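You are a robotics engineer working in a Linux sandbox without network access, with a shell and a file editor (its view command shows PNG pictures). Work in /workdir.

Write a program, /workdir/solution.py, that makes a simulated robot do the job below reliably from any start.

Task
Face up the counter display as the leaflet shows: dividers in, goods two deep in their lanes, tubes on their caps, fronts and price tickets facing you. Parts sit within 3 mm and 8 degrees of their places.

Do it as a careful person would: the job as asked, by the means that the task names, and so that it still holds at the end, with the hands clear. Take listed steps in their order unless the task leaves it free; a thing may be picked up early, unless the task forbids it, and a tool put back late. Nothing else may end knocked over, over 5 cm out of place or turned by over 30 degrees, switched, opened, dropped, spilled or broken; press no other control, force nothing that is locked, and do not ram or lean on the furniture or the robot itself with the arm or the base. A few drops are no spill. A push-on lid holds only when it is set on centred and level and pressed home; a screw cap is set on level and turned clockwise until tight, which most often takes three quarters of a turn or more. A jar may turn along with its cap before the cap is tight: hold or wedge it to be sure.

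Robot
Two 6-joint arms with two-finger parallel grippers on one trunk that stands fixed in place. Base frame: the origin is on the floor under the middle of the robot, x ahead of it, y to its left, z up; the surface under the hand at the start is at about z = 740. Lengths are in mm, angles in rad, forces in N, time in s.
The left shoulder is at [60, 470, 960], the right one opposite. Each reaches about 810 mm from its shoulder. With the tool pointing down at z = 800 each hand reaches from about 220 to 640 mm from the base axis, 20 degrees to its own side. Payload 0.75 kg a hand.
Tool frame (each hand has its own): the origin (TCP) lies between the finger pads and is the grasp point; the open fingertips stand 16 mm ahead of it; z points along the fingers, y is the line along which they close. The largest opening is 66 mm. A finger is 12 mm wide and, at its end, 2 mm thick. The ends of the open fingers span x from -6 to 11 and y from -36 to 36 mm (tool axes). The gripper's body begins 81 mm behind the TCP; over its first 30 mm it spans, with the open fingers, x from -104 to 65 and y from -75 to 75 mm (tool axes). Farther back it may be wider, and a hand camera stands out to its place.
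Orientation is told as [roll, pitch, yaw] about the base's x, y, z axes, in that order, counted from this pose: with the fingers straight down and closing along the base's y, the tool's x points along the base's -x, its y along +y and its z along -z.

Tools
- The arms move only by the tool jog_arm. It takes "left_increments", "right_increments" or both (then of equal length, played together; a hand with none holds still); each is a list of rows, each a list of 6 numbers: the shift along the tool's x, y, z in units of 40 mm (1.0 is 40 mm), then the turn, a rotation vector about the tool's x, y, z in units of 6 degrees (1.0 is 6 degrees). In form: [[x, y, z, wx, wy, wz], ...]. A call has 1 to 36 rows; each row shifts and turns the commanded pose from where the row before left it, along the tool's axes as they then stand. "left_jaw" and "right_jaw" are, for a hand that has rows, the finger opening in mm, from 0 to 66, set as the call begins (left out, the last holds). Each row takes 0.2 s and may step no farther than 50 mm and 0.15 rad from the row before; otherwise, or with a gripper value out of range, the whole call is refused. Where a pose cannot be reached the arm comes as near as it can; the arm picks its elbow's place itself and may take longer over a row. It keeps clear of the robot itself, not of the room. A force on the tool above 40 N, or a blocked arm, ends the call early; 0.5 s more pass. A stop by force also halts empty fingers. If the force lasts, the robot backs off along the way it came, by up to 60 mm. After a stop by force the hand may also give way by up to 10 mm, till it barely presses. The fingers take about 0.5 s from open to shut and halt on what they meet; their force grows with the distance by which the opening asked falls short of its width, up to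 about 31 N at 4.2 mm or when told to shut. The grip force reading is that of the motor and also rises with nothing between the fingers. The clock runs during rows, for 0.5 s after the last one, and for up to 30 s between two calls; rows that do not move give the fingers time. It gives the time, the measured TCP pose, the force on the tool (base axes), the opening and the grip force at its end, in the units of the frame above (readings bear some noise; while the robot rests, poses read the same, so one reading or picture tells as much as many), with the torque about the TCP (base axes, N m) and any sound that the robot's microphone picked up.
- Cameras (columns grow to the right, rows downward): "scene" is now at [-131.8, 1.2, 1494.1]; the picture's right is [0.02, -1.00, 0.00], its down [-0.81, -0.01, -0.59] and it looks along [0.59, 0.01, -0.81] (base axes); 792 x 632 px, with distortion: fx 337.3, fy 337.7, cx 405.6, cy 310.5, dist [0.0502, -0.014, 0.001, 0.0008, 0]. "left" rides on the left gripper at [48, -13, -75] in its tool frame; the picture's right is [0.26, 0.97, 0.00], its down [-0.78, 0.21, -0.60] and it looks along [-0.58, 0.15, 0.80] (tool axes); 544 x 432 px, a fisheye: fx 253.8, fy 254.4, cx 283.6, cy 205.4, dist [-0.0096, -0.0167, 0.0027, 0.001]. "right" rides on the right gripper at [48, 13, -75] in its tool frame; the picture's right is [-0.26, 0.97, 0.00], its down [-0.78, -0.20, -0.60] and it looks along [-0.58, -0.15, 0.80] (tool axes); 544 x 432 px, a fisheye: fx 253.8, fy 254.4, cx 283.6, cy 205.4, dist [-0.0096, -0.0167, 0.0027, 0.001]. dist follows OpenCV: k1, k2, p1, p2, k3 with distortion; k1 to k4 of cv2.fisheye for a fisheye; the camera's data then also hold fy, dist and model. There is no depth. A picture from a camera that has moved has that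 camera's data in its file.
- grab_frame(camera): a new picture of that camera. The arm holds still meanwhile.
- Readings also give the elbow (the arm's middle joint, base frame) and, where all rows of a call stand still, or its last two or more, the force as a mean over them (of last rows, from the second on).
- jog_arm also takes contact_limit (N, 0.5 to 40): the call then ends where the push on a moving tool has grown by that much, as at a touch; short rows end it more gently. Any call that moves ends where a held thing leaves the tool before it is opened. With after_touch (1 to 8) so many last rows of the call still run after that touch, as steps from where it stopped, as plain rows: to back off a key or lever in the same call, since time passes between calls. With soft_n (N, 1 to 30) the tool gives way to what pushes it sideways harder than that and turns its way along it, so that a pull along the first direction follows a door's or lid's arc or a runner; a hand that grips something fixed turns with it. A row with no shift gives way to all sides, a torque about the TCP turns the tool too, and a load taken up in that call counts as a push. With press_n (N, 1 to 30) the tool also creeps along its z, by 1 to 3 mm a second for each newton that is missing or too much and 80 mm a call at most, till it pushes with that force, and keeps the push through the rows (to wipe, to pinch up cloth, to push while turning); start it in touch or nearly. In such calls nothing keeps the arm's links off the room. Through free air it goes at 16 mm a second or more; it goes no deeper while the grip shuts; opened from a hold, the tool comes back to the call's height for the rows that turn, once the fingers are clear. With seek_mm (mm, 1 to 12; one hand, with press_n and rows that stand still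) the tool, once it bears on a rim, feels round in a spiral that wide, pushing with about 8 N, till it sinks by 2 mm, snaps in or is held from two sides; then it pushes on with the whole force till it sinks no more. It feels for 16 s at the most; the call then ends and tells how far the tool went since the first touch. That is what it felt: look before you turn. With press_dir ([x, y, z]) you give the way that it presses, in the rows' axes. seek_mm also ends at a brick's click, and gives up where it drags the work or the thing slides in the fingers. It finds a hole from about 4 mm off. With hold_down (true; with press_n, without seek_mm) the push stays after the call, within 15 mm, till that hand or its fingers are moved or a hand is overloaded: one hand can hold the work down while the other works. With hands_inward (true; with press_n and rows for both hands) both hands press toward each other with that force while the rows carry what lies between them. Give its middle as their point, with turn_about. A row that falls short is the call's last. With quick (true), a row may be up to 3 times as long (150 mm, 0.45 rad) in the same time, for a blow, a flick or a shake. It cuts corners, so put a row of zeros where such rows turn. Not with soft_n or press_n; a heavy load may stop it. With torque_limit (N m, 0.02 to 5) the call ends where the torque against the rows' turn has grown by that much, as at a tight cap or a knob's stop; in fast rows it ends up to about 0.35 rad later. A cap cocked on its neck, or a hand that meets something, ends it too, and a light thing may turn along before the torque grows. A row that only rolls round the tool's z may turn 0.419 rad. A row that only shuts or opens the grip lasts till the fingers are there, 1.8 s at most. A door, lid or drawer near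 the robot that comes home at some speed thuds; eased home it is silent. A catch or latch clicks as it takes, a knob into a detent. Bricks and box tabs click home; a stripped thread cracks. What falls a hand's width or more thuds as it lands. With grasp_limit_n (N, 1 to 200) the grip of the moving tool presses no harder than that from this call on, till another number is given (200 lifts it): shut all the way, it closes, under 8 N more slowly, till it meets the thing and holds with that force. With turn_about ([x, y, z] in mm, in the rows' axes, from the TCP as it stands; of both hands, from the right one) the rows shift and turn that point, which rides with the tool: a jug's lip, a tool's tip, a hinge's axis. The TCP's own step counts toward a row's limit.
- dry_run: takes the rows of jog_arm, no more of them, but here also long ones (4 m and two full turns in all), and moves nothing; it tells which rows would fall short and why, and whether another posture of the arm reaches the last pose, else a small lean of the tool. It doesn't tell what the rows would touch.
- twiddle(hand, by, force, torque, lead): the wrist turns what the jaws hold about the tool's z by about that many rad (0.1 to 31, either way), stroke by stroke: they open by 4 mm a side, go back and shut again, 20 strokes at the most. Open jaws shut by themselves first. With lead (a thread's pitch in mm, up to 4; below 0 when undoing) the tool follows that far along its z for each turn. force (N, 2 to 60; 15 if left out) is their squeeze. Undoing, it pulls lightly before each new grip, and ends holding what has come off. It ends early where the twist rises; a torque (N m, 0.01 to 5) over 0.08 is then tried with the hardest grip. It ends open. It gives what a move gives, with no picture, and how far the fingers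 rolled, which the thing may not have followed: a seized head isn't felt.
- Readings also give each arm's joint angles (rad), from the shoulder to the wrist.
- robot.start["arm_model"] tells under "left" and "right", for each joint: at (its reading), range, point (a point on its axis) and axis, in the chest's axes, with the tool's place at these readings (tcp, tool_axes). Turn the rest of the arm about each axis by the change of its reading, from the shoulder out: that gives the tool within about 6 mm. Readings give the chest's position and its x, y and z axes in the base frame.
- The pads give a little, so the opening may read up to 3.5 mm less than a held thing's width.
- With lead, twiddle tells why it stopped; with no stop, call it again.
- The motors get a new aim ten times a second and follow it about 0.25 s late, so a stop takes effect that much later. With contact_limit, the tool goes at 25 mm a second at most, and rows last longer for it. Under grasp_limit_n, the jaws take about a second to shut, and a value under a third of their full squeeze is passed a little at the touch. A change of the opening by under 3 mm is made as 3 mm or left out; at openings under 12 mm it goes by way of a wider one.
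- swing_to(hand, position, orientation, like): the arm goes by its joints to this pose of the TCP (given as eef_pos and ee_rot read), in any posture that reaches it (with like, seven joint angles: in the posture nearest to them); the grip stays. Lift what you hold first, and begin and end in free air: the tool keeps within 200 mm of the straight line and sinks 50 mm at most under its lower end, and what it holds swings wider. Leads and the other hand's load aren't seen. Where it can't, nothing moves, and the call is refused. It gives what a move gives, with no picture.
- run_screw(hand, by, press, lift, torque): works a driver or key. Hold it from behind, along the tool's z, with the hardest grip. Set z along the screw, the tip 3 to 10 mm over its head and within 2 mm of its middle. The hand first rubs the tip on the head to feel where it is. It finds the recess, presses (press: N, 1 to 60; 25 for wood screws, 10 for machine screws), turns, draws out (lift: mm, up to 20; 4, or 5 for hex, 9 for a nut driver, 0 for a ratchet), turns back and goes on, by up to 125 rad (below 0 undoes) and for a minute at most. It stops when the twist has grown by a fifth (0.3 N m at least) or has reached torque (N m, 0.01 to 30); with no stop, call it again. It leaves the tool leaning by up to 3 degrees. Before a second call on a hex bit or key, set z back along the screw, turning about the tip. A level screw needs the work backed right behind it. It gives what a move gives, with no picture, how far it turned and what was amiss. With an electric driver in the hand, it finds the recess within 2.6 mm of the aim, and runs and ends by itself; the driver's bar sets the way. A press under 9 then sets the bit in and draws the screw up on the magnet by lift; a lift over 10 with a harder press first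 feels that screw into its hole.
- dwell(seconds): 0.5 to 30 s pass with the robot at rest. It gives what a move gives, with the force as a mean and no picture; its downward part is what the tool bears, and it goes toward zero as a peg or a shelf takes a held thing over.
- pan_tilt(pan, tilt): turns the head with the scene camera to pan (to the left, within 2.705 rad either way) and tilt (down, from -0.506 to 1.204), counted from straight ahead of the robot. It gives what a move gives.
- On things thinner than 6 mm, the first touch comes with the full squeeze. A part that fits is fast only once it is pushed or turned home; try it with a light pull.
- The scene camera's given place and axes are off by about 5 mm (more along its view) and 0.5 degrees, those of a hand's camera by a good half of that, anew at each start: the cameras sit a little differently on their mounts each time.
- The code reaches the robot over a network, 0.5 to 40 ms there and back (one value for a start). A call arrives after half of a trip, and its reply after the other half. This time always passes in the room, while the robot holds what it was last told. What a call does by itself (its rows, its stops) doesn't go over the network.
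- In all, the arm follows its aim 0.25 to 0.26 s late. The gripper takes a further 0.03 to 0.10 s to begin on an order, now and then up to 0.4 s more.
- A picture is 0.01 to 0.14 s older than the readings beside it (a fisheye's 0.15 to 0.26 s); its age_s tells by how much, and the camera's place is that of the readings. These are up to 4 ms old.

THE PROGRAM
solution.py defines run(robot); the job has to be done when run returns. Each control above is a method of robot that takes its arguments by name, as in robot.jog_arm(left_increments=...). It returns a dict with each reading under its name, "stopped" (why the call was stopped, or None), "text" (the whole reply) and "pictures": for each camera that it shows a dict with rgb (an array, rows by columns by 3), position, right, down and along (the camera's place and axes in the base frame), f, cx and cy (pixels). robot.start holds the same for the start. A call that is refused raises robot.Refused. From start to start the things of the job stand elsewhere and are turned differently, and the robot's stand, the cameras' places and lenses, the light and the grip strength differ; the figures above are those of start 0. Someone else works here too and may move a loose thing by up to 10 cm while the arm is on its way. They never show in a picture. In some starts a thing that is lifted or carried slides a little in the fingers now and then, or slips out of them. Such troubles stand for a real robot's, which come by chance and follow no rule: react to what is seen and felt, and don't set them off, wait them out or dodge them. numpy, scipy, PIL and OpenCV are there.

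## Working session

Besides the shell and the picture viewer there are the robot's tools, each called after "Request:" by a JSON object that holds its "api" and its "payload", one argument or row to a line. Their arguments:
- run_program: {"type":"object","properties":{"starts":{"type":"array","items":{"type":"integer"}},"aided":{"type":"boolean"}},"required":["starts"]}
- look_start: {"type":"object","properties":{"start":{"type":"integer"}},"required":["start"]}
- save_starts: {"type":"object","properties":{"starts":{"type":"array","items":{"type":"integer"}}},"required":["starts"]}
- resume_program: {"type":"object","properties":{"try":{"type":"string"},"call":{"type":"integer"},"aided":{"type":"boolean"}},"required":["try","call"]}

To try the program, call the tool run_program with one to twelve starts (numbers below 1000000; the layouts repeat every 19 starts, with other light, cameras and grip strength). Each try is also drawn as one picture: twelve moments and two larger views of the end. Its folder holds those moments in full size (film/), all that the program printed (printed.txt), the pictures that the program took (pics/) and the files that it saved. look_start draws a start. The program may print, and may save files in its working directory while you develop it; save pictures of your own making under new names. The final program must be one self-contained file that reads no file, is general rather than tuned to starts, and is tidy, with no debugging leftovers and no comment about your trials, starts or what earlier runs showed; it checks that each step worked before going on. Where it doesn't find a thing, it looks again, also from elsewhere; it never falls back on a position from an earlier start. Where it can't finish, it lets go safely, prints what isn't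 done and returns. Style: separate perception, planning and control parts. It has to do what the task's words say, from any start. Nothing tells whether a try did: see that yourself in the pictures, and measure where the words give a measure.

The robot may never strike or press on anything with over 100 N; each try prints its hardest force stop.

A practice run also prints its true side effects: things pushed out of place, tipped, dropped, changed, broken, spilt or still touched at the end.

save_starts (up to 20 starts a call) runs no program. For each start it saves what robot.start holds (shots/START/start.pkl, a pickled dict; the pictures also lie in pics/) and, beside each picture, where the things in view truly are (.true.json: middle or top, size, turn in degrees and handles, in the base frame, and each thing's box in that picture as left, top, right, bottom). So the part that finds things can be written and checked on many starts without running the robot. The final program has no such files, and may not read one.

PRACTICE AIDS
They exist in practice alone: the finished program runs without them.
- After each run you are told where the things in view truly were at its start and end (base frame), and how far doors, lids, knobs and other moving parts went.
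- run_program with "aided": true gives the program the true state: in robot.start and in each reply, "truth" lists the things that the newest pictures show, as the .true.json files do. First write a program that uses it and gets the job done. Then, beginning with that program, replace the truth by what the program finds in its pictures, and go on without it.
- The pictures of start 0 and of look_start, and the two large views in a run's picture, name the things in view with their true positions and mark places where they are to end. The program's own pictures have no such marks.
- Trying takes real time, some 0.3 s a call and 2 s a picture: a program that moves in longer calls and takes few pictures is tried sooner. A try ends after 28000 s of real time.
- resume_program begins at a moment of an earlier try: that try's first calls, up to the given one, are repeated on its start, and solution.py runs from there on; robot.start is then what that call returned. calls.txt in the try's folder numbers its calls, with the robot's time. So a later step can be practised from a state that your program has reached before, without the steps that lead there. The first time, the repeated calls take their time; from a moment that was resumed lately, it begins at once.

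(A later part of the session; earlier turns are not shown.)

```bash
cd /workdir && cat src/c_watch.py src/d_belief.py src/d_finder.py
```

```text
# ======================================================================
# Perception: searching a picture by colour
# ======================================================================

SURPRISE, MOTLEY = 9.0, 3.5
YAWS = np.arange(24) * 15 * DEG


def tints(colours):
    """Brightness and a hue vector, such that shade changes mostly the first."""
    opponent = (colours @ OPPONENT.T).astype(np.float32)
    return np.concatenate([np.log(opponent[..., :1] + 30), opponent[..., 1:] / (opponent[..., :1] + 50)], -1)


def mismatch(seen, expected):
    """How unlike two tints are, in squared tolerances; a hue may be much paler or deeper than expected."""
    strength = np.hypot(expected[..., 1], expected[..., 2]) + 1e-6
    off = seen - expected
    along = (off[..., 1] * expected[..., 1] + off[..., 2] * expected[..., 2]) / strength
    across = (off[..., 1] * expected[..., 2] - off[..., 2] * expected[..., 1]) / strength
    return (off[..., 0] / 0.2) ** 2 + (along / (0.025 + 0.3 * strength)) ** 2 + (across / (0.022 + 0.08 * strength)) ** 2


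def most_surprise(shape):
    return MOTLEY if shape.motley else SURPRISE


@dataclass
class Sighting:
    """The best pose of a shape at each trial yaw, and how much of the picture each would explain."""
    poses: np.ndarray
    gains: np.ndarray
    quality: float
    share: float

    @property
    def pose(self):
        return self.poses[np.argmax(self.gains)]


class Search:
    """A picture read against the bodies that are known, to find what else it shows."""

    def __init__(self, view):
        self.view, self.layers = view, {}
        self.seen = tints(view.rgb * view.gain)
        self.grid = view.grid(2) - 0.5
        self.rays = view.rays(self.grid.reshape(-1, 2))
        self.inside = view.shows(view.grid(1), 2)
        self.depth = self.surprise = None

    def layer(self, body):
        key = body, body.pose.tobytes()
        if key not in self.layers:
            eye, rotation = self.view.pose[:3, 3], body.pose[:3, :3]
            depth, paint, normal = body.shape.cast((eye - body.pose[:3, 3]) @ rotation, self.rays @ rotation)
            hit = np.flatnonzero(np.isfinite(depth))
            self.layers[key] = hit, depth[hit], lit(paint[hit], normal[hit] @ rotation[2])
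        return self.layers[key]

    def against(self, bodies):
        """Note how far away these bodies are at each pixel, and how badly they explain its colour."""
        count = len(self.rays)
        depth, colour, most = np.full(count, 1e4), np.tile(WALL_COLOUR, (count, 1)), np.full(count, MOTLEY)
        for body in bodies:
            hit, far, paint = self.layer(body)
            nearer = far < depth[hit]
            hit = hit[nearer]
            depth[hit], colour[hit], most[hit] = far[nearer], paint[nearer], most_surprise(body.shape)

        def image(values, method):
            small = values.reshape(*self.grid.shape[:2], -1).astype(np.float32)
            return cv2.resize(small, self.inside.shape[::-1], interpolation=method)
        self.depth = image(depth, cv2.INTER_NEAREST) * self.inside
        self.surprise = np.minimum(mismatch(self.seen, tints(image(colour, cv2.INTER_LINEAR))), image(most, cv2.INTER_NEAREST))
        return self

    def lookup(self, points):
        """The pixels of points, and whether they are in plain view."""
        column, row = np.moveaxis(np.clip(np.rint(self.view.pixels(points)), 0, np.array(self.inside.shape[::-1]) - 1).astype(int), -1, 0)
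        return (row, column), self.depth[row, column] > np.linalg.norm(points - self.view.pose[:3, 3], axis=-1) - 12

    def score(self, shape, poses, count):
        """For each pose: how much better the picture is explained with the shape there, and its area in view, and in all."""
        points, normals, paint, area = shape.swatches
        points, normals = transform(poses, points[:count]), normals[:count] @ np.swapaxes(poses[..., :3, :3], -1, -2)
        weight = np.maximum(np.sum(normals * unit(self.view.pose[:3, 3] - points), -1), 0) * area / points.shape[-2]
        at, shown = self.lookup(points)
        gain = self.surprise[at] - np.minimum(mismatch(self.seen[at], tints(lit(paint[:count], normals[..., 2]))), most_surprise(shape))
        return np.sum(weight * shown * gain, -1), np.sum(weight * shown, -1), np.sum(weight, -1)

    def locate(self, shape, spots, yaws, step, rest=np.eye(4)):
        """Where a shape fits best, given spots on a grid of that step; rest is how it lies or stands on a spot."""
        turned = pose(turn_z(yaws)) @ rest
        for trials, count, keep in ((turned[::max(len(yaws) // 8, 1)], 80, 25), (turned, 200, 1)):
            gains = np.array([self.score(shape, shifted(trial, spots), count)[0] for trial in trials])
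            spots = spots[np.argsort(-gains.max(0))[:keep]] if keep > 1 else spots[gains.argmax(1)]
        poses = shifted(turned, spots)
        for size in (0.6 * step, 0.3 * step, 0.15 * step):
            poses = shifted(poses[:, None], corners((-size, 0, size), (-size, 0, size), (0,)))
            poses = poses[np.arange(len(poses)), self.score(shape, poses, 700)[0].argmax(1)]
        gains, shown, whole = self.score(shape, poses, 2500)
        best = np.argmax(gains)
        return Sighting(poses, gains, gains[best] / max(shown[best], 1), shown[best] / whole[best])


# ======================================================================
# Perception: what is where
# ======================================================================

RESTING = np.array([1, 1, 0.02, 0.0003, 0.0003, 0.015])
LEANING = np.array([1, 1, 0.02, 0.0003, 0.015, 0.015])
FREE = np.array([1, 1, 1, 0.015, 0.015, 0.015])
PINCHED = np.array([1, 0.25, 1, 0.005, 0.015, 0.005])
BARELY_SEEN, FAIRLY_SEEN, WELL_SEEN = 0.28, 0.38, 0.5
MOST_ASKEW = 6 * DEG
PICTURE_NOISE = np.array([0.12, 0.12, 0.12, 0.001, 0.001, 0.001])


def freedom(thing):
    """The ways in which a thing may have moved a little: on its foot, in a slot, or between the fingers."""
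    if thing.carrier is None:
        return np.diag(FREE if thing.place and thing.place.depth else LEANING if thing.kind in TICKETS else RESTING)
    lever = np.cross(np.eye(3), thing.local[:3, 3]).T
    return np.block([[np.eye(3), lever], [np.zeros((3, 3)), np.eye(3)]]) * PINCHED


class Belief:
    """A Kalman filter over all that is uncertain. Each owner keeps its own mean and is nudged from here."""

    def __init__(self):
        self.rows, self.covariance = {}, np.zeros((0, 0))

    def reset(self, owner, spread):
        if owner not in self.rows:
            self.rows[owner] = len(self.covariance) + np.arange(len(spread))
            self.covariance = np.pad(self.covariance, (0, len(spread)))
        self.loosen(owner, spread, np.zeros(len(spread)))

    def loosen(self, owner, spread, keep=None):
        """Add doubt, given as standard deviations or as a matrix whose columns are ways to move."""
        rows = self.rows[owner]
        if keep is not None:
            self.covariance[rows] *= keep[:, None]
            self.covariance[:, rows] *= keep
        modes = np.diag(spread) if spread.ndim == 1 else spread
        self.covariance[np.ix_(rows, rows)] += modes @ modes.T

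    def project(self, slopes):
        """The map from the state to the owners' pose errors, and their covariance as one picture sees them."""
        projection = np.zeros((6 * len(slopes), len(self.covariance)))
        for index, (owner, slope) in enumerate(slopes.items()):
            projection[6 * index:6 * index + 6, self.rows[owner]] = slope
        return projection, projection @ self.covariance @ projection.T + np.diag(np.tile(PICTURE_NOISE ** 2, len(slopes)))

    def absorb(self, projection, before, fit):
        gain = np.linalg.solve(before, projection @ self.covariance).T
        self.covariance -= gain @ (before - fit.covariance) @ gain.T
        self.covariance = (self.covariance + self.covariance.T) / 2
        step = gain @ fit.x
        for owner, rows in self.rows.items():
            owner.nudge(step[rows])


class HandSense:
    """Where a hand and its camera truly are: the motors' readings plus errors learned from pictures.

    The errors are the joints' zeros, their bending under load, a shift and turn of the tool, a shift and
    tilt of the shoulder, and a passing part that is forgotten as the arm moves.
    """
    DOUBT = np.r_[0.012, 0.012, 0.018, 0.04, 0.03, 0.05, 0.001, 0.005, 0.006, 0.006, [1.0] * 3, [0.004] * 3,
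                  [2.5] * 3, [0.002] * 2, 0.0015, 0.0015, 0.002, 0.003, 0.003, 0.003]
    range, learns = 430.0, True

    def __init__(self, hand, belief):
        self.name, self.model, self.belief = hand, Kinematics(hand), belief
        self.errors, self.payload = np.zeros(len(self.DOUBT)), 0.0
        self.motors = self.last_seen = np.zeros(6)
        self.body = Body(hand_shape(WIDE_OPEN), pose())
        self.mount = pose()
        belief.reset(self, self.DOUBT)

    def effects(self, q):
        """How each error shows in the joint angles."""
        tool, slope, none = self.model.tool(q), self.model.jacobian(q), np.zeros((3, 3))
        tilts = np.vstack([np.cross(np.eye(3)[:2], tool[:3, 3] - self.model.shoulder).T, np.eye(3)[:, :2]])
        twists = np.c_[np.block([[tool[:3, :3], none], [none, tool[:3, :3]]]), np.eye(6)[:, :3], tilts]
        weighted = slope.T * [1, 1, 1, 4e4, 4e4, 4e4]
        return np.c_[np.eye(6), np.diag(self.model.torques(q, self.payload))[:, 1:5],
                     np.linalg.solve(weighted @ slope + 30 * np.eye(6), weighted @ twists), np.eye(6)]

    def motors_for(self, q):
        """The readings at which the arm truly has a posture."""
        return q - self.effects(q) @ self.errors

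    def update(self):
        self.q = self.motors
        for _ in range(2):
            self.q = self.motors + self.q - self.motors_for(self.q)
        self.body.local = self.model.tool(self.q)

    def nudge(self, step):
        self.errors += step
        self.update()

    def age(self):
        """Forget the passing errors as far as the arm has moved since its last picture."""
        keep = np.ones(len(self.DOUBT))
        keep[-6:] = 0.97 * np.exp(-np.linalg.norm(self.motors - self.last_seen) / 0.6)
        self.belief.loosen(self, self.DOUBT * np.sqrt(1.00002 - keep ** 2), keep)
        self.last_seen = self.motors
        self.nudge(self.errors * (keep - 1))

    def slope(self):
        return self.model.jacobian(self.q) @ self.effects(self.q)

    def find_mount(self, picture, reading):
        """Place the camera on the hand by the open fingers in its picture."""
        view, fingers = View(picture), Body(hand_shape(WIDE_OPEN), pose())
        view.gain = np.full(3, 190 / np.percentile(view.rgb, 85))
        told = inverse(reading) @ view.pose

        def place(x):
            view.pose = nudged(told, x)
        align([(view, [fingers], [fingers])], place, np.diag(np.repeat([2.0, 0.003], 3) ** 2), 0, (2, 1.5, 1, 0.5, 0.2, 0))
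        self.mount = view.pose


class HeadSense:
    """Where the scene camera truly is. Once it no longer learns, its pictures only tell whether things are still there."""
    name, mount, range, learns = "scene", pose(), np.inf, True

    def __init__(self, view, belief):
        self.body = Body(Shape([block((-1, 1), (-1, 1), (-9, -8), BLACK, False)]), view.pose)
        self.nudge = self.body.nudge
        belief.reset(self, np.repeat([5.0, 0.009], 3))

    def age(self):
        pass

    @staticmethod
    def slope():
        return np.eye(6)


class Scene:
    """The display, the things and the rest of the table as the pictures have shown them."""

    def __init__(self):
        self.belief = Belief()
        self.display = Body(DISPLAY, standing(380, 0, TABLE_Z))
        self.table = Body(TABLE, pose(), self.display)
        self.backdrop = [Body(CARTONS, pose(), self.display)]
        self.things = [Thing(kind.shape, pose(), kind=kind, missing=True) for kind in STOCK]

    def bodies(self, but=()):
        """All that has to be kept clear of."""
        return [body for body in [self.display, self.table] + self.backdrop + self.things if body not in but]

    def present(self, but=()):
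        """All that pictures should show."""
        return self.bodies([*but] + [thing for thing in self.things if thing.missing])

    def where(self, place):
        return self.display.pose @ place.local

    def sits_well(self, thing, tolerance=3.0):
        """Whether a placed thing is within so many mm of its place and square to it. A groove or slot holds it in line."""
        off = inverse(self.where(thing.place)) @ thing.pose
        if max(abs(wrap(yaw_of(off), thing.kind.period)), tilt_of(off)) > MOST_ASKEW:
            return False
        return off[2, 3] < 2.5 if thing.place.depth else np.linalg.norm(off[:2, 3]) < tolerance

    def settle(self, body, at, spread):
        """Believe a body to be at a pose, within so many mm, whatever was believed before."""
        body.local = at
        self.belief.reset(body, spread * (freedom(body) if isinstance(body, Thing) else RESTING * [1, 1, 1, 1, 1, 0.15]))

    def take(self, thing, sense, grasp, twist):
        """Believe a thing to be in a hand: shifted to the fingers' middle and, unless it is round, lying flat on them."""
        thing.hand_over(sense.body)
        local = thing.local @ standing(0, 0, 0, twist)
        pinch = transform(local, grasp.pose[:3, 3])
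        swivel = np.zeros(3) if thing.kind.round else np.cross(local[:3, :3] @ grasp.pose[:3, 1], (0, 1, 0))
        thing.local = nudged(local, np.r_[0, -pinch[1], 0, swivel], pinch)
        thing.place, thing.votes, thing.looks, sense.payload = None, None, 0, thing.kind.mass
        self.belief.reset(thing, 1.5 * freedom(thing))

    def leave(self, thing, sense, at, place):
        """Believe a thing to have left a hand and to rest at a pose."""
        thing.carrier, thing.place, sense.payload = None, place, 0.0
        self.settle(thing, at, 2)

    def fit(self, sense, view, tracked, bodies, search):
        """Align a picture with the models; the scene itself stays as it is."""
        movers = [sense.body] + tracked
        origins = [body.local for body in movers]
        projection, covariance = self.belief.project({sense: sense.slope(), **{body: np.eye(6) for body in tracked}})

        def place(x):
            for body, origin, step in zip(movers, origins, x.reshape(-1, 6)):
                body.local = nudged(origin, step)
            view.pose = sense.body.pose @ sense.mount
        fit = align([(view, tracked, bodies)], place, covariance, search, (1, 0.6, 0.3, 0.15, 0, 0) if search else (2.2, 1, 0.4, 0, 0))
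        place(0 * fit.x)
        return projection, covariance, fit

    def can_track(self, body, view):
        """A held tube is too near the camera; a divider edge-on and low over the deck cannot be told from a groove."""
        if body is self.display or body.kind is not DIVIDER:
            return body.carrier is None or not body.kind.round
        return (abs(transform(inverse(body.pose), view.pose[:3, 3])[1]) > 60 or body.pose[2, 3] < self.table.pose[2, 3] + 10
                or DISPLAY.hull.distance(transform(inverse(self.display.pose), body.pose[:3, 3])) > 30)

    def observe(self, sense, view, others=()):
        """Learn from a picture. Gives for each body that should show clearly how well it does."""
        sense.age()
        view.pose = sense.body.pose @ sense.mount
        bodies = self.present() + [sense.body, *others]
        balance(view, bodies)
        near = [b for b in [self.display] + [thing for thing in self.things if sense.learns or thing.is_loose]
                if b in bodies and np.linalg.norm(b.centre - view.pose[:3, 3]) < sense.range + b.shape.radius]
        tracked = [b for b in near if self.can_track(b, view) and len(expected_edges(view, b, bodies).points) >= 10]
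        for body in tracked:
            if body is not self.display:
                self.belief.loosen(body, 0.15 * freedom(body))
        seen = {}
        while tracked:
            tries = [self.fit(sense, view, tracked, bodies, 0)]
            if overall(tries[0][2]) < 0.6:
                tries.append(self.fit(sense, view, tracked, bodies, 40))
            projection, covariance, fit = max(tries, key=lambda result: overall(result[2]))
            seen.update({b: fit.support[b] for b in tracked if fit.count[b] >= 20})
            if not sense.learns:
                break
            if min(fit.support.values()) >= FAIRLY_SEEN:
                self.belief.absorb(projection, covariance, fit)
                break
            tracked = [b for b in tracked if fit.support[b] >= FAIRLY_SEEN]
        view.pose = sense.body.pose @ sense.mount
        return seen


def overall(fit):
    return sum(fit.support[b] * n for b, n in fit.count.items()) / max(sum(fit.count.values()), 1)


# ======================================================================
# Perception: finding things
# ======================================================================

CLEAR_LEAD = 3000.0
CLOSE_RANGE = 480.0
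BARE_TABLE = Body(Shape([block((200, 1000), (-1000, 1000), (700, TABLE_Z), TABLE_COLOUR)]), pose())


def spot_grid(xs, ys, step):
    return corners(np.arange(xs[0], xs[1] + 1, step), np.arange(ys[0], ys[1] + 1, step), (0,))


def trial_yaws(kind):
    return YAWS[YAWS < kind.period - 0.01]


def is_sure(thing):
    """Whether a thing has been seen from close by, and no other way round fits the pictures nearly as well."""
    if thing.missing or not thing.confirmed or thing.votes is None:
        return thing.confirmed and not thing.missing
    yaws = trial_yaws(thing.kind)
    rivals = np.abs(wrap(yaws - yaws[np.argmax(thing.votes)], thing.kind.period)) > 0.7
    return thing.votes.max() - thing.votes[rivals].max() > CLEAR_LEAD


class Finder:
    """Finds the display and the things in pictures, and notices when a thing is no longer where it was."""

    def __init__(self, scene):
        self.scene = scene

    def find_display(self, sense, view):
        """Look for the display, and the leaflet behind it, in a picture of the whole table."""
        scene = self.scene
        balance(view, [Body(TABLE, standing(380, 0, TABLE_Z))])
        spots = spot_grid((260, 520), (-460, 460), 20) + TABLE_Z * UP
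        found = Search(view).against([BARE_TABLE]).locate(DISPLAY, spots, np.linspace(-0.3, 0.3, 7), 20)
        scene.settle(scene.display, found.pose, 15)
        if found.quality < 2 or scene.observe(sense, view).get(scene.display, 0) < 0.6:
            return False
        spots = transform(scene.display.pose, spot_grid((340, 560), (-260, 260), 20))
        found = Search(view).against(scene.present()).locate(LEAFLET, spots, np.linspace(-0.45, 0.45, 15), 20)
        leaflet = Body(LEAFLET, found.pose)

        def place(x):
            leaflet.local = nudged(found.pose, x)
        align([(view, [leaflet], scene.present() + [leaflet])], place, np.diag((12 * RESTING * [1, 1, 1, 1, 1, 0.3]) ** 2))
        leaflet.hand_over(scene.display)
        scene.backdrop.append(leaflet)
        return True

    def look(self, sense, view, others=(), thorough=False, suspects=()):
        """Learn from a picture. Loose things that fit it badly are checked on; if thorough, all that are not sure.

        The suspects may have shifted more than usual.
        """
        scene = self.scene
        seen = scene.observe(sense, view, others)
        doubtful = [thing for thing in scene.things if thing in suspects and thing in seen
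                    or thing.is_loose and seen.get(thing, 1) < WELL_SEEN or thorough and not is_sure(thing)]
        if doubtful:
            search, before = Search(view), [(thing.local, thing.missing) for thing in doubtful]
            for thing in sorted(doubtful, key=lambda thing: thing.missing):
                around = scene.present(but=[thing]) + [sense.body, *others]
                support = self.refit(view, thing, around) if thing in suspects and thing in seen else seen.get(thing)
                if thing.is_loose and (thorough or support < WELL_SEEN):
                    self.check(search.against(around), thing, support)
                elif thing in suspects and thing.place is thing.carrier is None and support is not None and support < BARELY_SEEN:
                    thing.missing, thing.looks = True, 0
                if thing.missing:
                    self.seek(search.against(around), thing)
            if any(thing.local is not local or thing.missing != missing for thing, (local, missing) in zip(doubtful, before)):
                seen = scene.observe(sense, view, others)
        for thing in scene.things:
            if view.fisheye and seen.get(thing, 0) >= WELL_SEEN and np.linalg.norm(thing.centre - view.pose[:3, 3]) < CLOSE_RANGE:
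                thing.confirmed = True
        return seen

    def refit(self, view, thing, around):
        """Fit a thing anew, up to a centimetre off; it is believed there if that is clearly better. Gives its support."""
        origin, modes, bodies = thing.local, freedom(thing), around + [thing]
        starts, fits = (origin, nudged(origin, best_step(view, expected_edges(view, thing, bodies), 12 * modes))), []
        for start in starts:
            def place(x):
                thing.local = nudged(start, x)
            fits.append((align([(view, [thing], bodies)], place, 4 * modes @ modes.T).support[thing], thing.local))
        (usual, _), (support, found) = fits
        thing.local = origin
        if support < max(usual + (0.1 if thing.carrier else 0.03), WELL_SEEN - 0.05):
            return usual
        self.scene.settle(thing, found, 2)
        return support

    def check(self, search, thing, support):
        """Weigh which way a loose thing is turned and whether it was moved. support: how well its edges fit, if any show."""
        gain, shown, whole = search.score(thing.shape, thing.pose, 2500)
        if shown < 0.45 * whole or search.view.fisheye and np.linalg.norm(thing.centre - search.view.pose[:3, 3]) > 1.3 * CLOSE_RANGE:
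            return
        span = 24 if support is None or support < WELL_SEEN else 4
        found = search.locate(thing.shape, thing.pose[:3, 3] + spot_grid((-span, span), (-span, span), 8), trial_yaws(thing.kind), 8)
        moved = np.linalg.norm(difference(found.pose, thing.pose) * [1, 1, 1, 0, 0, 25]) > 10
        if span > 4 and (moved or not thing.confirmed) and found.gains.max() > max(gain + CLEAR_LEAD, 0.5 * shown):
            thing.votes, thing.confirmed = found.gains, False
            self.scene.settle(thing, found.pose, 5)
        elif gain < 0.5 * shown and (not thing.confirmed if support is None else support < BARELY_SEEN):
            thing.missing, thing.looks = True, 0
        elif thing.votes is not None:
            thing.votes = thing.votes + found.gains
            best = found.poses[np.argmax(thing.votes)]
            if abs(wrap(yaw_of(best) - yaw_of(thing.pose), thing.kind.period)) > 0.4:
                self.scene.settle(thing, best, 5)

    def seek(self, search, thing):
        """Look for a missing thing: a ticket in the rack, anything else all over the table."""
        scene, shape = self.scene, thing.shape
        if thing.kind in TICKETS:
            poses = scene.display.pose @ standing(0, np.array(RACK_Y), RACK_Z)
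            gains, shown, whole = search.score(shape, poses, 2500)
            best = np.argmax(gains)
            found = Sighting(poses, gains, gains[best] / max(shown[best], 1), shown[best] / whole[best])
        else:
            spots = spot_grid((TABLE_X[0] + 12, 420), (TABLE_Y[0] + 12, TABLE_Y[1] - 12), 10)
            spots = transform(scene.display.pose, spots[DISPLAY.hull.distance(spots + 10 * UP) > 3])
            at, shown = search.lookup(spots[:, None] + np.c_[[0.3, 1.0, 1.4, 1.7]] * shape.centre)
            spots = spots[(search.surprise[at] * shown).max(1) > 3]
            found = search.locate(shape, spots, trial_yaws(thing.kind), 10) if len(spots) else None
        if found is not None and found.quality > 1.5 and found.share > 0.35:
            thing.missing, thing.confirmed, thing.place, thing.looks = False, False, None, 0
            thing.votes = None if thing.kind in TICKETS else found.gains
            scene.settle(thing, found.pose, 1.5 if thing.kind in TICKETS else 5)
```

```bash
cd /workdir && cat src/e_paths.py src/f_plans.py
```

```text
# ======================================================================
# Planning: paths
# ======================================================================

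@dataclass
class Mover:
    """An arm, its finger gap and what it holds, among obstacles."""
    arm: Kinematics
    bodies: list
    gap: float = WIDE_OPEN
    load: Cloud = None
    in_hand: np.ndarray = None

    def clearance(self, q, limit=30.0):
        """The least room that arm, hand and load have in each of a stack of postures, up to a limit."""
        elbow, wrist, tool, _ = self.arm.links(np.atleast_2d(q))
        shoulder = self.arm.shoulder
        balls = np.stack([shoulder + (elbow - shoulder) * t for t in (0.4, 0.6, 0.8, 1)]
                         + [elbow + (wrist - elbow) * t for t in (0.15, 0.3, 0.45, 0.6, 0.75, 0.88, 1)]
                         + [wrist + 40 * tool[:, :3, 2]], 1)
        least = np.full(len(tool), float(limit))
        for body in self.bodies:
            hull = body.shape.hull
            local = transform(inverse(body.pose), balls)
            at, ball = np.nonzero(np.linalg.norm(local - hull.centre, axis=-1) < hull.radius + ARM_RADII + limit)
            if len(at):
                np.minimum.at(least, at, hull.distance(local[at, ball]) - ARM_RADII[ball])
        parts = [(hand_cloud(self.arm.hand, round(self.gap)), tool)]
        if self.load is not None:
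            parts.append((self.load, tool @ self.in_hand))
        for cloud, poses in parts:
            least = np.minimum(least, cloud.clearance(poses, self.bodies + [ROBOT_BASE], limit))
            apart = np.linalg.norm(transform(poses, cloud.centres)[:, :, None] - balls[:, None, :6], axis=-1)
            least = np.minimum(least, (apart - cloud.radii[:, None] - ARM_RADII[:6]).min((1, 2)) + 15)
        return least

    def tilt(self, q):
        return tilt_of(self.arm.tool(q) @ self.in_hand) if self.load is not None else np.zeros(len(q))

    def passable(self, a, b, room, tilt):
        """Whether the straight way between two postures keeps so much room; less will do near its ends."""
        count = 3 + int(np.abs(b - a) @ [35, 35, 25, 12, 18, 9])
        part = np.linspace(0, 1, count)
        way = a + part[:, None] * (b - a)
        if self.tilt(way).max() > tilt:
            return False
        ends = self.clearance(way[[0, -1]], room) - 2
        needed = np.minimum(room - 2, np.minimum(ends[0] + 40 * part, ends[1] + 40 * (1 - part)))
        return all(np.all(self.clearance(way[k::4], room) >= needed[k::4]) for k in (2, 0, 1, 3) if k < count)

    def roomiest(self, q, tools):
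        """Of some tool poses, the one to which a short straight line leads with good room; None if there is none."""
        options = []
        for tool in tools:
            line = self.arm.line(q, tool)
            if line is not None:
                room = self.clearance(line)
                options.append((min(room.min(), 9) + room.mean() / 4 - 3 * np.abs(line[-1] - q).max(), tool))
        return max(options, key=lambda option: option[0], default=(0, None))[1]

    def waypoints(self, a, b, count, rng):
        """Random postures above the table with the tool turned much as at either end."""
        ends = self.arm.tool(np.array([a, b]))
        mix = rng.random((count, 1))
        places = ends[0, :3, 3] * mix + ends[1, :3, 3] * (1 - mix) + rng.normal(0, 1, (count, 3)) * [90, 90, 0]
        places[:, 2] = rng.uniform(ends[:, 2, 3].min(), 1220, count)
        scale = rng.choice([0.2, 0.8, 2.0], count)
        turns = turn_z(rng.normal(0, scale)) @ turn_y(rng.normal(0, 0.15, count)) @ turn_x(rng.normal(0, 0.15, count))
        q = self.arm.solve(pose(turns @ ends[rng.integers(2, size=count), :3, :3], places)).reshape(-1, 6)
        raised = np.array([a, b])[rng.integers(2, size=count // 5)]
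        raised[:, 1:3] += rng.normal((-0.3, 0.1), 0.2, (len(raised), 2))
        q = np.vstack([q, raised])
        return q[self.arm.slack(q) > 0.03]

    def route(self, a, b, rng):
        """Postures to pass on the way from a to b, ending with b; None if none is found."""
        level = self.tilt(np.array([a, b])).max()
        for count, room, tilt in ((0, 28, 0.4), (100, 28, 0.4), (250, 22, 0.7), (400, 14, 1.2)):
            nodes = np.array([a, b])
            if count:
                more = self.waypoints(a, b, count, rng)
                nodes = np.vstack([nodes, more[(self.clearance(more, room) >= room) & (self.tilt(more) < level + tilt)]])
            cost = np.linalg.norm((nodes[:, None] - nodes) * JOINT_WEIGHT, axis=-1)
            cost, passed = cost + 0.15 * cost ** 2 + 0.3, set()
            for _ in range(1 + count // 2):
                total, before = dijkstra(cost, indices=0, return_predecessors=True)
                if np.isinf(total[1]):
                    break
                chain = [1]
                while chain[0]:
                    chain.insert(0, before[chain[0]])
                for i, j in zip(chain, chain[1:]):
                    if (i, j) not in passed and not self.passable(nodes[i], nodes[j], room, level + tilt):
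                        cost[i, j] = cost[j, i] = np.inf
                        break
                    passed.add((i, j))
                else:
                    return nodes[chain[1:]]
        return None


# ======================================================================
# Planning: which hand takes what, how, and by way of which spots
# ======================================================================

MODELS = tuple(Kinematics(hand) for hand in SIDES)
MARGIN = np.array([0.1, 0.05, 0.17, 0.1, 0.1, 0.1])
STANDOFF, HOP_COST, ORDER_WEIGHT = 90.0, 5.0, 2.5
LIFTS = (30.0, 56.0, 112.0)
TWISTS = np.array([-50, -35, -18, 18, 35, 50]) * DEG
SURE_TWIST = 20 * DEG
TICKET_LEANS = np.array([12, 15, 18, 21, 24]) * DEG
TICKET_BITE = 3.5
GRIP, OUTSIDE, ABOVE, GATE = 0, 4, 6, 8
ANY_THING = Shape([block(TABLE_X, TABLE_Y, (0, 205))])


def stations(tools, lift):
    """Tool poses on the empty hand's way from a grasp (up to OUTSIDE) and on the loaded hand's (up to GATE)."""
    back = np.array([0, 12, 28, 55, STANDOFF, 0, 0, 25, 50])[:, None]
    up = np.array([0, 0, 0, 0, 0, 0.5, 1, 1, 1])[:, None] * lift
    return shifted(tools[..., None, :, :], up * UP - back * tools[..., None, :3, 2])


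def reach(tools, caution=1.0):
    """Postures for rows of tool poses, by arm and wrist bend, and the strain of each row."""
    q = np.swapaxes(np.stack([model.solve(tools) for model in MODELS]), -2, -3)
    room = np.minimum(q - JOINT_LOW, JOINT_HIGH - q).min(-2) / MARGIN
    room[..., 4] = np.minimum(room[..., 4], np.abs(q[..., 4]).min(-1) / 0.25)
    easy = (room.min(-1) > caution) & (np.ptp(q, axis=-2).max(-1) < 1.5 - 0.3 * caution)
    return q, np.where(easy, np.sum(np.maximum(room, 1) ** -2.0, -1), np.inf)


@dataclass
class Visit:
    """A hand's visit to a pose of a thing: the postures at its stations, and how the thing is lifted and twisted."""
    arm: Kinematics
    pose: np.ndarray
    lift: float
    twist: float
    postures: np.ndarray


class Access:
    """The cheapest known visits to take or leave a thing somewhere, by arm, grasp and wrist bend.

    Visits that are much like a shunned one cost more.
    """

    def __init__(self, kind, shunned=()):
        self.kind, self.shunned = kind, shunned
        self.costs = np.full((2, len(kind.grasps), 2), np.inf)
        self.visits = np.empty(self.costs.shape, object)

    @property
    def least(self):
        return self.costs.min()

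    @property
    def best(self):
        return self.visits.flat[np.argmin(self.costs)]

    def add(self, at, lift, bodies, twist=0.0, extra=0.0, caution=1.0):
        """Try all grasps on the thing at a pose, and keep the visits that are cheaper than those known."""
        kind, at_turned = self.kind, at @ standing(0, 0, 0, twist)
        if kind.cloud.clearance(at[None], [body for body in bodies if isinstance(body, Thing)], 5)[0] < -6:
            return self
        tried = np.flatnonzero([grasp.steers or not twist for grasp in kind.grasps])
        q, costs = reach(stations(at_turned @ kind.tools[tried], lift), caution)
        costs += extra + np.array([kind.grasps[i].cost / 2 for i in tried])[:, None]
        for visit in self.shunned:
            arm = MODELS.index(visit.arm)
            apart = np.linalg.norm((q[arm, :, :, GRIP] - visit.postures[GRIP]) * JOINT_WEIGHT, axis=-1)
            costs[arm] += 4 * np.exp(-np.nan_to_num(apart / 0.25) ** 2)
        gaps = np.array([WIDE_OPEN if twist else kind.grasps[i].gap for i in tried])
        loose = [b for b in bodies if isinstance(b, Thing) and b.is_loose]
        fixed = [b for b in bodies if b not in loose]
        needed = min(1.5, kind.cloud.clearance(shifted(at, 3 * UP)[None], bodies, 5)[0] - 0.7) - 2 * (1 - caution)
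        for arm, gap in itertools.product(range(2), set(gaps)):
            row, bend = np.nonzero((costs[arm] < self.costs[arm, tried]) & (gaps == gap)[:, None])
            if not len(row):
                continue
            ways, grasp = q[arm, row, bend], tried[row]
            room = np.minimum(*[Mover(MODELS[arm], group, gap).clearance(ways.reshape(-1, 6), 25 + more) - more
                                for group, more in ((fixed, 0), (loose, 4 * caution))]).reshape(len(ways), -1).min(1)
            carried = MODELS[arm].tool(ways[:, OUTSIDE + 1:]) @ inverse(kind.tools[grasp, None])
            free = kind.cloud.clearance(carried.reshape(-1, 4, 4), bodies, 5).reshape(len(ways), -1).min(1) > needed
            total = costs[arm, row, bend] + np.where(free & (room > 3.5 * caution), (9.5 / np.maximum(room, 1)) ** 3, np.inf)
            for k in np.flatnonzero(total < self.costs[arm, grasp, bend]):
                index = arm, grasp[k], bend[k]
                self.costs[index], self.visits[index] = total[k], Visit(MODELS[arm], at, lift, twist, ways[k])
        return self


@dataclass
class Hop:
    """One carry of a thing: into its place, or else to a spot on the table, with a visit to the place ahead."""
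    thing: Thing
    place: Place
    grasp: Grasp
    source: Visit
    target: Visit
    cost: float
    ahead: Visit = None


class Planner:
    def __init__(self, scene, rng):
        self.scene, self.rng = scene, rng
        self.spot_tables, self.entry_costs, self.shunned = {}, {}, []

    def exit(self, thing, bodies):
        """The ways to take a thing from where it is."""
        access, local = Access(thing.kind, self.shunned), transform(inverse(self.scene.display.pose), thing.pose[:3, 3])
        steers = any(grasp.steers for grasp in thing.kind.grasps) and tilt_of(thing.pose) < 0.1
        for lift in LIFTS if DISPLAY.hull.distance(local) < 110 else LIFTS[:1]:
            access.add(thing.pose, lift, bodies, extra=(lift - LIFTS[0]) / 200)
            for twist in TWISTS if steers and access.least > 0.9 else ():
                access.add(thing.pose, lift, bodies, twist, 1 + (twist / 0.6) ** 2 + (lift - LIFTS[0]) / 200)
        return access

    def entry(self, place, bodies, kind=None, caution=1.0):
        """The ways to put a thing into its place. A ticket has to go in leaning, for the goods stand close behind."""
        access, at = Access(kind or place.kind, self.shunned), self.scene.where(place)
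        if place.kind in TICKETS:
            for lean in TICKET_LEANS:
                leaning = at @ pose(turn_y(-lean), (place.depth - TICKET_BITE) * UP)
                access.add(leaning, place.lift, bodies, extra=(lean / 0.2) ** 2, caution=caution)
        else:
            for yaw in np.arange(0, 2 * np.pi - 0.1, place.kind.period):
                access.add(at @ standing(0, 0, 0, yaw), place.lift, bodies, caution=caution)
        return access

    def spots(self, kind):
        """Upright poses all over the table, and the strain of each by arm and grasp."""
        if kind not in self.spot_tables:
            x, y, yaw = self.rng.uniform((TABLE_X[0] + 25, -560, -np.pi), (300, 560, np.pi), (5000, 3)).T
            x[::3] = self.rng.uniform(TABLE_X[0] + 25, -30, len(x[::3]))
            poses = self.scene.table.pose @ standing(x, y, 0, yaw)
            poses = poses[(np.abs(poses[:, 1, 3]) < 480) & (self.room_at(kind, poses, [self.scene.display]) > 12)][:1800]
            tools = [stations(part[:, None] @ kind.tools, LIFTS[0])[:, :, [GRIP, OUTSIDE]] for part in np.array_split(poses, 20)]
            strain = np.concatenate([reach(part)[1].min(-1) for part in tools], 1)
            self.spot_tables[kind] = poses, np.moveaxis(strain, 0, 1) + [grasp.cost / 2 for grasp in kind.grasps]
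        return self.spot_tables[kind]

    def room_at(self, kind, poses, bodies):
        """How far a thing standing at each pose would be from other bodies and from the table's edge."""
        inside = transform(inverse(self.scene.table.pose) @ poses, kind.shape.hull.points)
        edge = np.minimum(inside[..., 0] - TABLE_X[0], TABLE_Y[1] - np.abs(inside[..., 1])).min(1)
        return np.minimum(edge, kind.cloud.clearance(poses, [b for b in bodies if b is not self.scene.table], 70))

    def hop(self, thing, place, source, target, onward=0.0):
        """The best single carry between two accesses that does not tip the thing far on its way."""
        costs, hops = source.costs[..., None] + target.costs[:, :, None], []
        for arm, index, first, second in np.argwhere(np.isfinite(costs) & (costs < costs.min() + 6)):
            grasp, visits = source.kind.grasps[index], (source.visits[arm, index, first], target.visits[arm, index, second])
            way = np.linspace(*(visit.postures[GATE] for visit in visits), 9)
            tilts = tilt_of(MODELS[arm].tool(way) @ inverse(grasp.pose))
            swing = (tilts.max() - tilts[[0, -1]].max()) / (0.3 if grasp.steers else 0.55)
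            cost = costs[arm, index, first, second] + 0.25 * np.linalg.norm((way[-1] - way[0]) * JOINT_WEIGHT) + swing ** 2
            if swing < 2 and not (place and abs(visits[0].twist) > SURE_TWIST):
                hops.append(Hop(thing, place, grasp, *visits, cost + onward))
        return min(hops, key=lambda hop: hop.cost, default=None)

    def relay(self, thing, source, finish, bodies, allowed=None):
        """The first hop of the cheapest chain of spots. finish: the last hop's cost by arm and grasp.

        With allowed, a test of spots, the thing is only to be set aside on one that passes it.
        """
        poses, strain = self.spots(source.kind)
        room = self.room_at(thing.kind, poses, bodies)
        crowding = np.where((room > 14) & (allowed is None or allowed(poses)), (25 / np.maximum(room, 1)) ** 2, np.inf)
        poses, strain, crowding = (values[np.isfinite(crowding)] for values in (poses, strain, crowding))
        walk = np.linalg.norm(poses[:, :3, 3] - thing.pose[:3, 3], axis=1) / 400
        start, checked = source.costs.min(-1), {}
        for _ in range(80 if len(poses) else 0):
            last = (strain + finish).min((1, 2)) + crowding
            middle = strain + last[:, None, None] + HOP_COST
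            before = (strain + middle.min(0)).min((1, 2)) + crowding
            onward = np.minimum(last, before)
            if allowed is not None:
                onward = crowding + 0.5 * np.minimum(onward, 20)
            total = (strain + start).min((1, 2)) + onward + walk
            chain = [np.argmin(total)]
            if np.isinf(total[chain[0]]):
                return None
            if allowed is None and before[chain[0]] < last[chain[0]]:
                chain.append(np.argmin((middle + strain[chain[0]]).min((1, 2))))
            unchecked = [spot for spot in chain if spot not in checked]
            if unchecked:
                checked[unchecked[0]] = Access(source.kind, self.shunned).add(poses[unchecked[0]], LIFTS[0], bodies)
                strain[unchecked[0]] = np.maximum(checked[unchecked[0]].costs.min(-1) - 0.3, 0)
                continue
            hop = self.hop(thing, None, source, checked[chain[0]], onward[chain[0]] + HOP_COST)
            if hop is not None:
                return hop
            crowding[chain[0]] = np.inf
        return None

    def outlook(self, filled, waiting):
        """The least cost of entering all waiting places, in the best order, once others are filled."""
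        costs = []
        for place in waiting:
            beside = frozenset(p for p in filled if np.linalg.norm(p.local[:2, 3] - place.local[:2, 3]) < 125)
            if (place, beside) not in self.entry_costs:
                bodies = [self.scene.display, *self.scene.backdrop] + [Body(p.kind.shape, self.scene.where(p)) for p in beside]
                self.entry_costs[place, beside] = self.entry(place, bodies).costs.min(initial=40)
            costs.append(self.entry_costs[place, beside] + self.outlook(filled | {place}, waiting - {place}))
        return min(costs, default=0.0)

    def first_hops(self, jobs, ignored=()):
        """For pairs of a thing and a place, the first hop of a way that brings it there; cheapest first."""
        filled, waiting = {thing.place for thing in self.scene.things} - {None}, {place for _, place in jobs}
        hops, others = [], []
        for thing, place in jobs:
            bodies = self.scene.bodies(but=(thing, *ignored))
            source, target = self.exit(thing, bodies), self.entry(place, bodies)
            if np.isinf(source.least + target.least):
                continue
            later = ORDER_WEIGHT * self.outlook(filled | {place}, waiting - {place}) + (ORDER_WEIGHT - 1) * target.least
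            hops += filter(None, [self.hop(thing, place, source, target, later)])
            if thing.kind not in TICKETS:
                others.append((source.least + target.least + later, thing, source, target, later, bodies))
        for least, thing, source, target, later, bodies in sorted(others, key=lambda job: job[0]):
            if least + HOP_COST + 2 < min((hop.cost for hop in hops), default=np.inf):
                hop = self.relay(thing, source, target.costs.min(-1) + later, bodies)
                hops += [replace(hop, ahead=target.best)] if hop else []
        return sorted(hops, key=lambda hop: hop.cost)

    def aside(self, thing, keep_off):
        """A hop that sets a thing down in the open, well away from some points."""
        bodies = self.scene.bodies(but=[thing])
        place = next(p for p in PLACES[::-1] if p.kind is thing.kind)

        def allowed(poses):
            x, y, _ = transform(inverse(self.scene.display.pose), poses[:, :3, 3]).T
            apart = np.linalg.norm(poses[:, None, :2, 3] - keep_off[:, :2], axis=-1).min(1)
            return (apart > 150) & ((x < 0) | (np.abs(y) > 300))
        return self.relay(thing, self.exit(thing, bodies), self.entry(place, [self.scene.display]).costs.min(-1), bodies, allowed)

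    def clearing_hop(self, wanted):
        """A hop that sets aside a loose thing which is in the way of a wanted hop, or of the one after it."""
        visits = [visit for visit in (wanted.source, wanted.target, wanted.ahead) if visit]
        room = {thing: min(Mover(visit.arm, [thing]).clearance(visit.postures).min() for visit in visits)
                for thing in self.scene.things if thing.is_loose and thing is not wanted.thing}
        blockers = sorted((thing for thing in room if room[thing] < 13), key=room.get)
        links = [visit.arm.links(visit.postures) for visit in visits]
        swept = np.vstack([np.linspace(wrists, tools[:, :3, 3], 5).reshape(-1, 3) for _, wrists, tools, _ in links])
        hop = next(filter(None, (self.aside(thing, swept) for thing in blockers)), None)
        return hop and replace(hop, cost=wanted.cost + len(blockers) * (HOP_COST + 1))

    def shut_in(self):
        """The loose goods that would be hard to take once the rows are filled."""
        scene = self.scene
        bare = [scene.display, scene.table, *scene.backdrop]
        rows = [Body(place.kind.shape, scene.where(place)) for place in PLACES if place.kind in GOODS]
        near = [thing for thing in scene.things if thing.is_loose and thing.kind in GOODS
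                and np.linalg.norm(transform(inverse(scene.display.pose), thing.pose[:3, 3]) - (200, 0, 0)) < 290]
        return [thing for thing in near if self.exit(thing, bare + rows).least > self.exit(thing, bare).least + 4]

    def next_hop(self, jobs):
        """The best next move toward the jobs; None if nothing can be done."""
        hops = self.first_hops(jobs)
        best = hops[0].cost if hops else np.inf
        if jobs[0][1].step == 2:
            for thing in self.shut_in():
                own = [hop for hop in hops if hop.thing is thing]
                hop = own[0] if own and own[0].cost < best + HOP_COST else self.aside(thing, thing.pose[None, :3, 3])
                if hop is not None:
                    return hop
        filled = {thing.place for thing in self.scene.things} - {None}
        if best > ORDER_WEIGHT * self.outlook(filled, {place for _, place in jobs}) + HOP_COST + 3:
            for wanted in self.first_hops(jobs, [thing for thing in self.scene.things if thing.is_loose])[:3]:
                if wanted.cost + HOP_COST + 1 < min((hop.cost for hop in hops), default=np.inf):
                    hops += filter(None, [self.clearing_hop(wanted)])
        return min(hops, key=lambda hop: hop.cost, default=None)

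    def onward(self, hop, q):
        """How a hop goes on from a posture, with the thing as it really sits in the fingers: as planned, or else to any spot."""
        thing, bodies = hop.thing, self.scene.bodies(but=[hop.thing])
        kind = replace(thing.kind, grasps=[replace(hop.grasp, pose=inverse(thing.local))])
        source, here = Access(kind), (MODELS.index(hop.source.arm), 0, int(q[4] < 0))
        source.costs[here], source.visits[here] = 0, replace(hop.source, postures=np.tile(q, (GATE + 1, 1)))
        target = self.entry(hop.place, bodies, kind, 0.6) if hop.place else Access(kind).add(hop.target.pose, LIFTS[0], bodies, caution=0.6)
        return self.hop(thing, hop.place, source, target) or self.relay(
            thing, source, np.zeros((2, 1)), bodies, lambda poses: np.ones(len(poses), bool))

    def vantage(self, sense, point, near, distance=280.0, azimuth=None):
        """A posture close to another from which the hand's camera sees a point, above all things."""
        count = 3000
        around = self.rng.uniform(-np.pi, np.pi, count) if azimuth is None else self.rng.normal(azimuth, 0.25, count)
        tilt, far = self.rng.uniform(0 if azimuth is None else 0.55, 0.95, count), self.rng.uniform(0.75, 1.7, count) * distance
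        sight = turn_z(around) @ turn_y(np.pi - tilt) @ turn_z(self.rng.uniform(-np.pi, np.pi, count))
        cameras = pose(sight @ turn_x(self.rng.uniform(-0.35, 0.05, count)), point - far[:, None] * sight[..., 2])
        q = sense.model.solve(cameras @ inverse(sense.mount))
        cost = np.linalg.norm((q - near) * JOINT_WEIGHT, axis=-1) + 2 * np.abs(far / distance - 1)[:, None]
        usable = (sense.model.slack(q) > 0.12) & (np.abs(q[..., 4]) > 0.3)
        q = q[usable][np.argsort(cost[usable])]
        mover = Mover(sense.model, self.scene.backdrop + [Body(ANY_THING, self.scene.table.pose)])
        for part in np.array_split(q, 1 + len(q) // 100):
            free = part[mover.clearance(part, 25) >= 25] if len(part) else part
            if len(free):
                return free[0]
        return None
```

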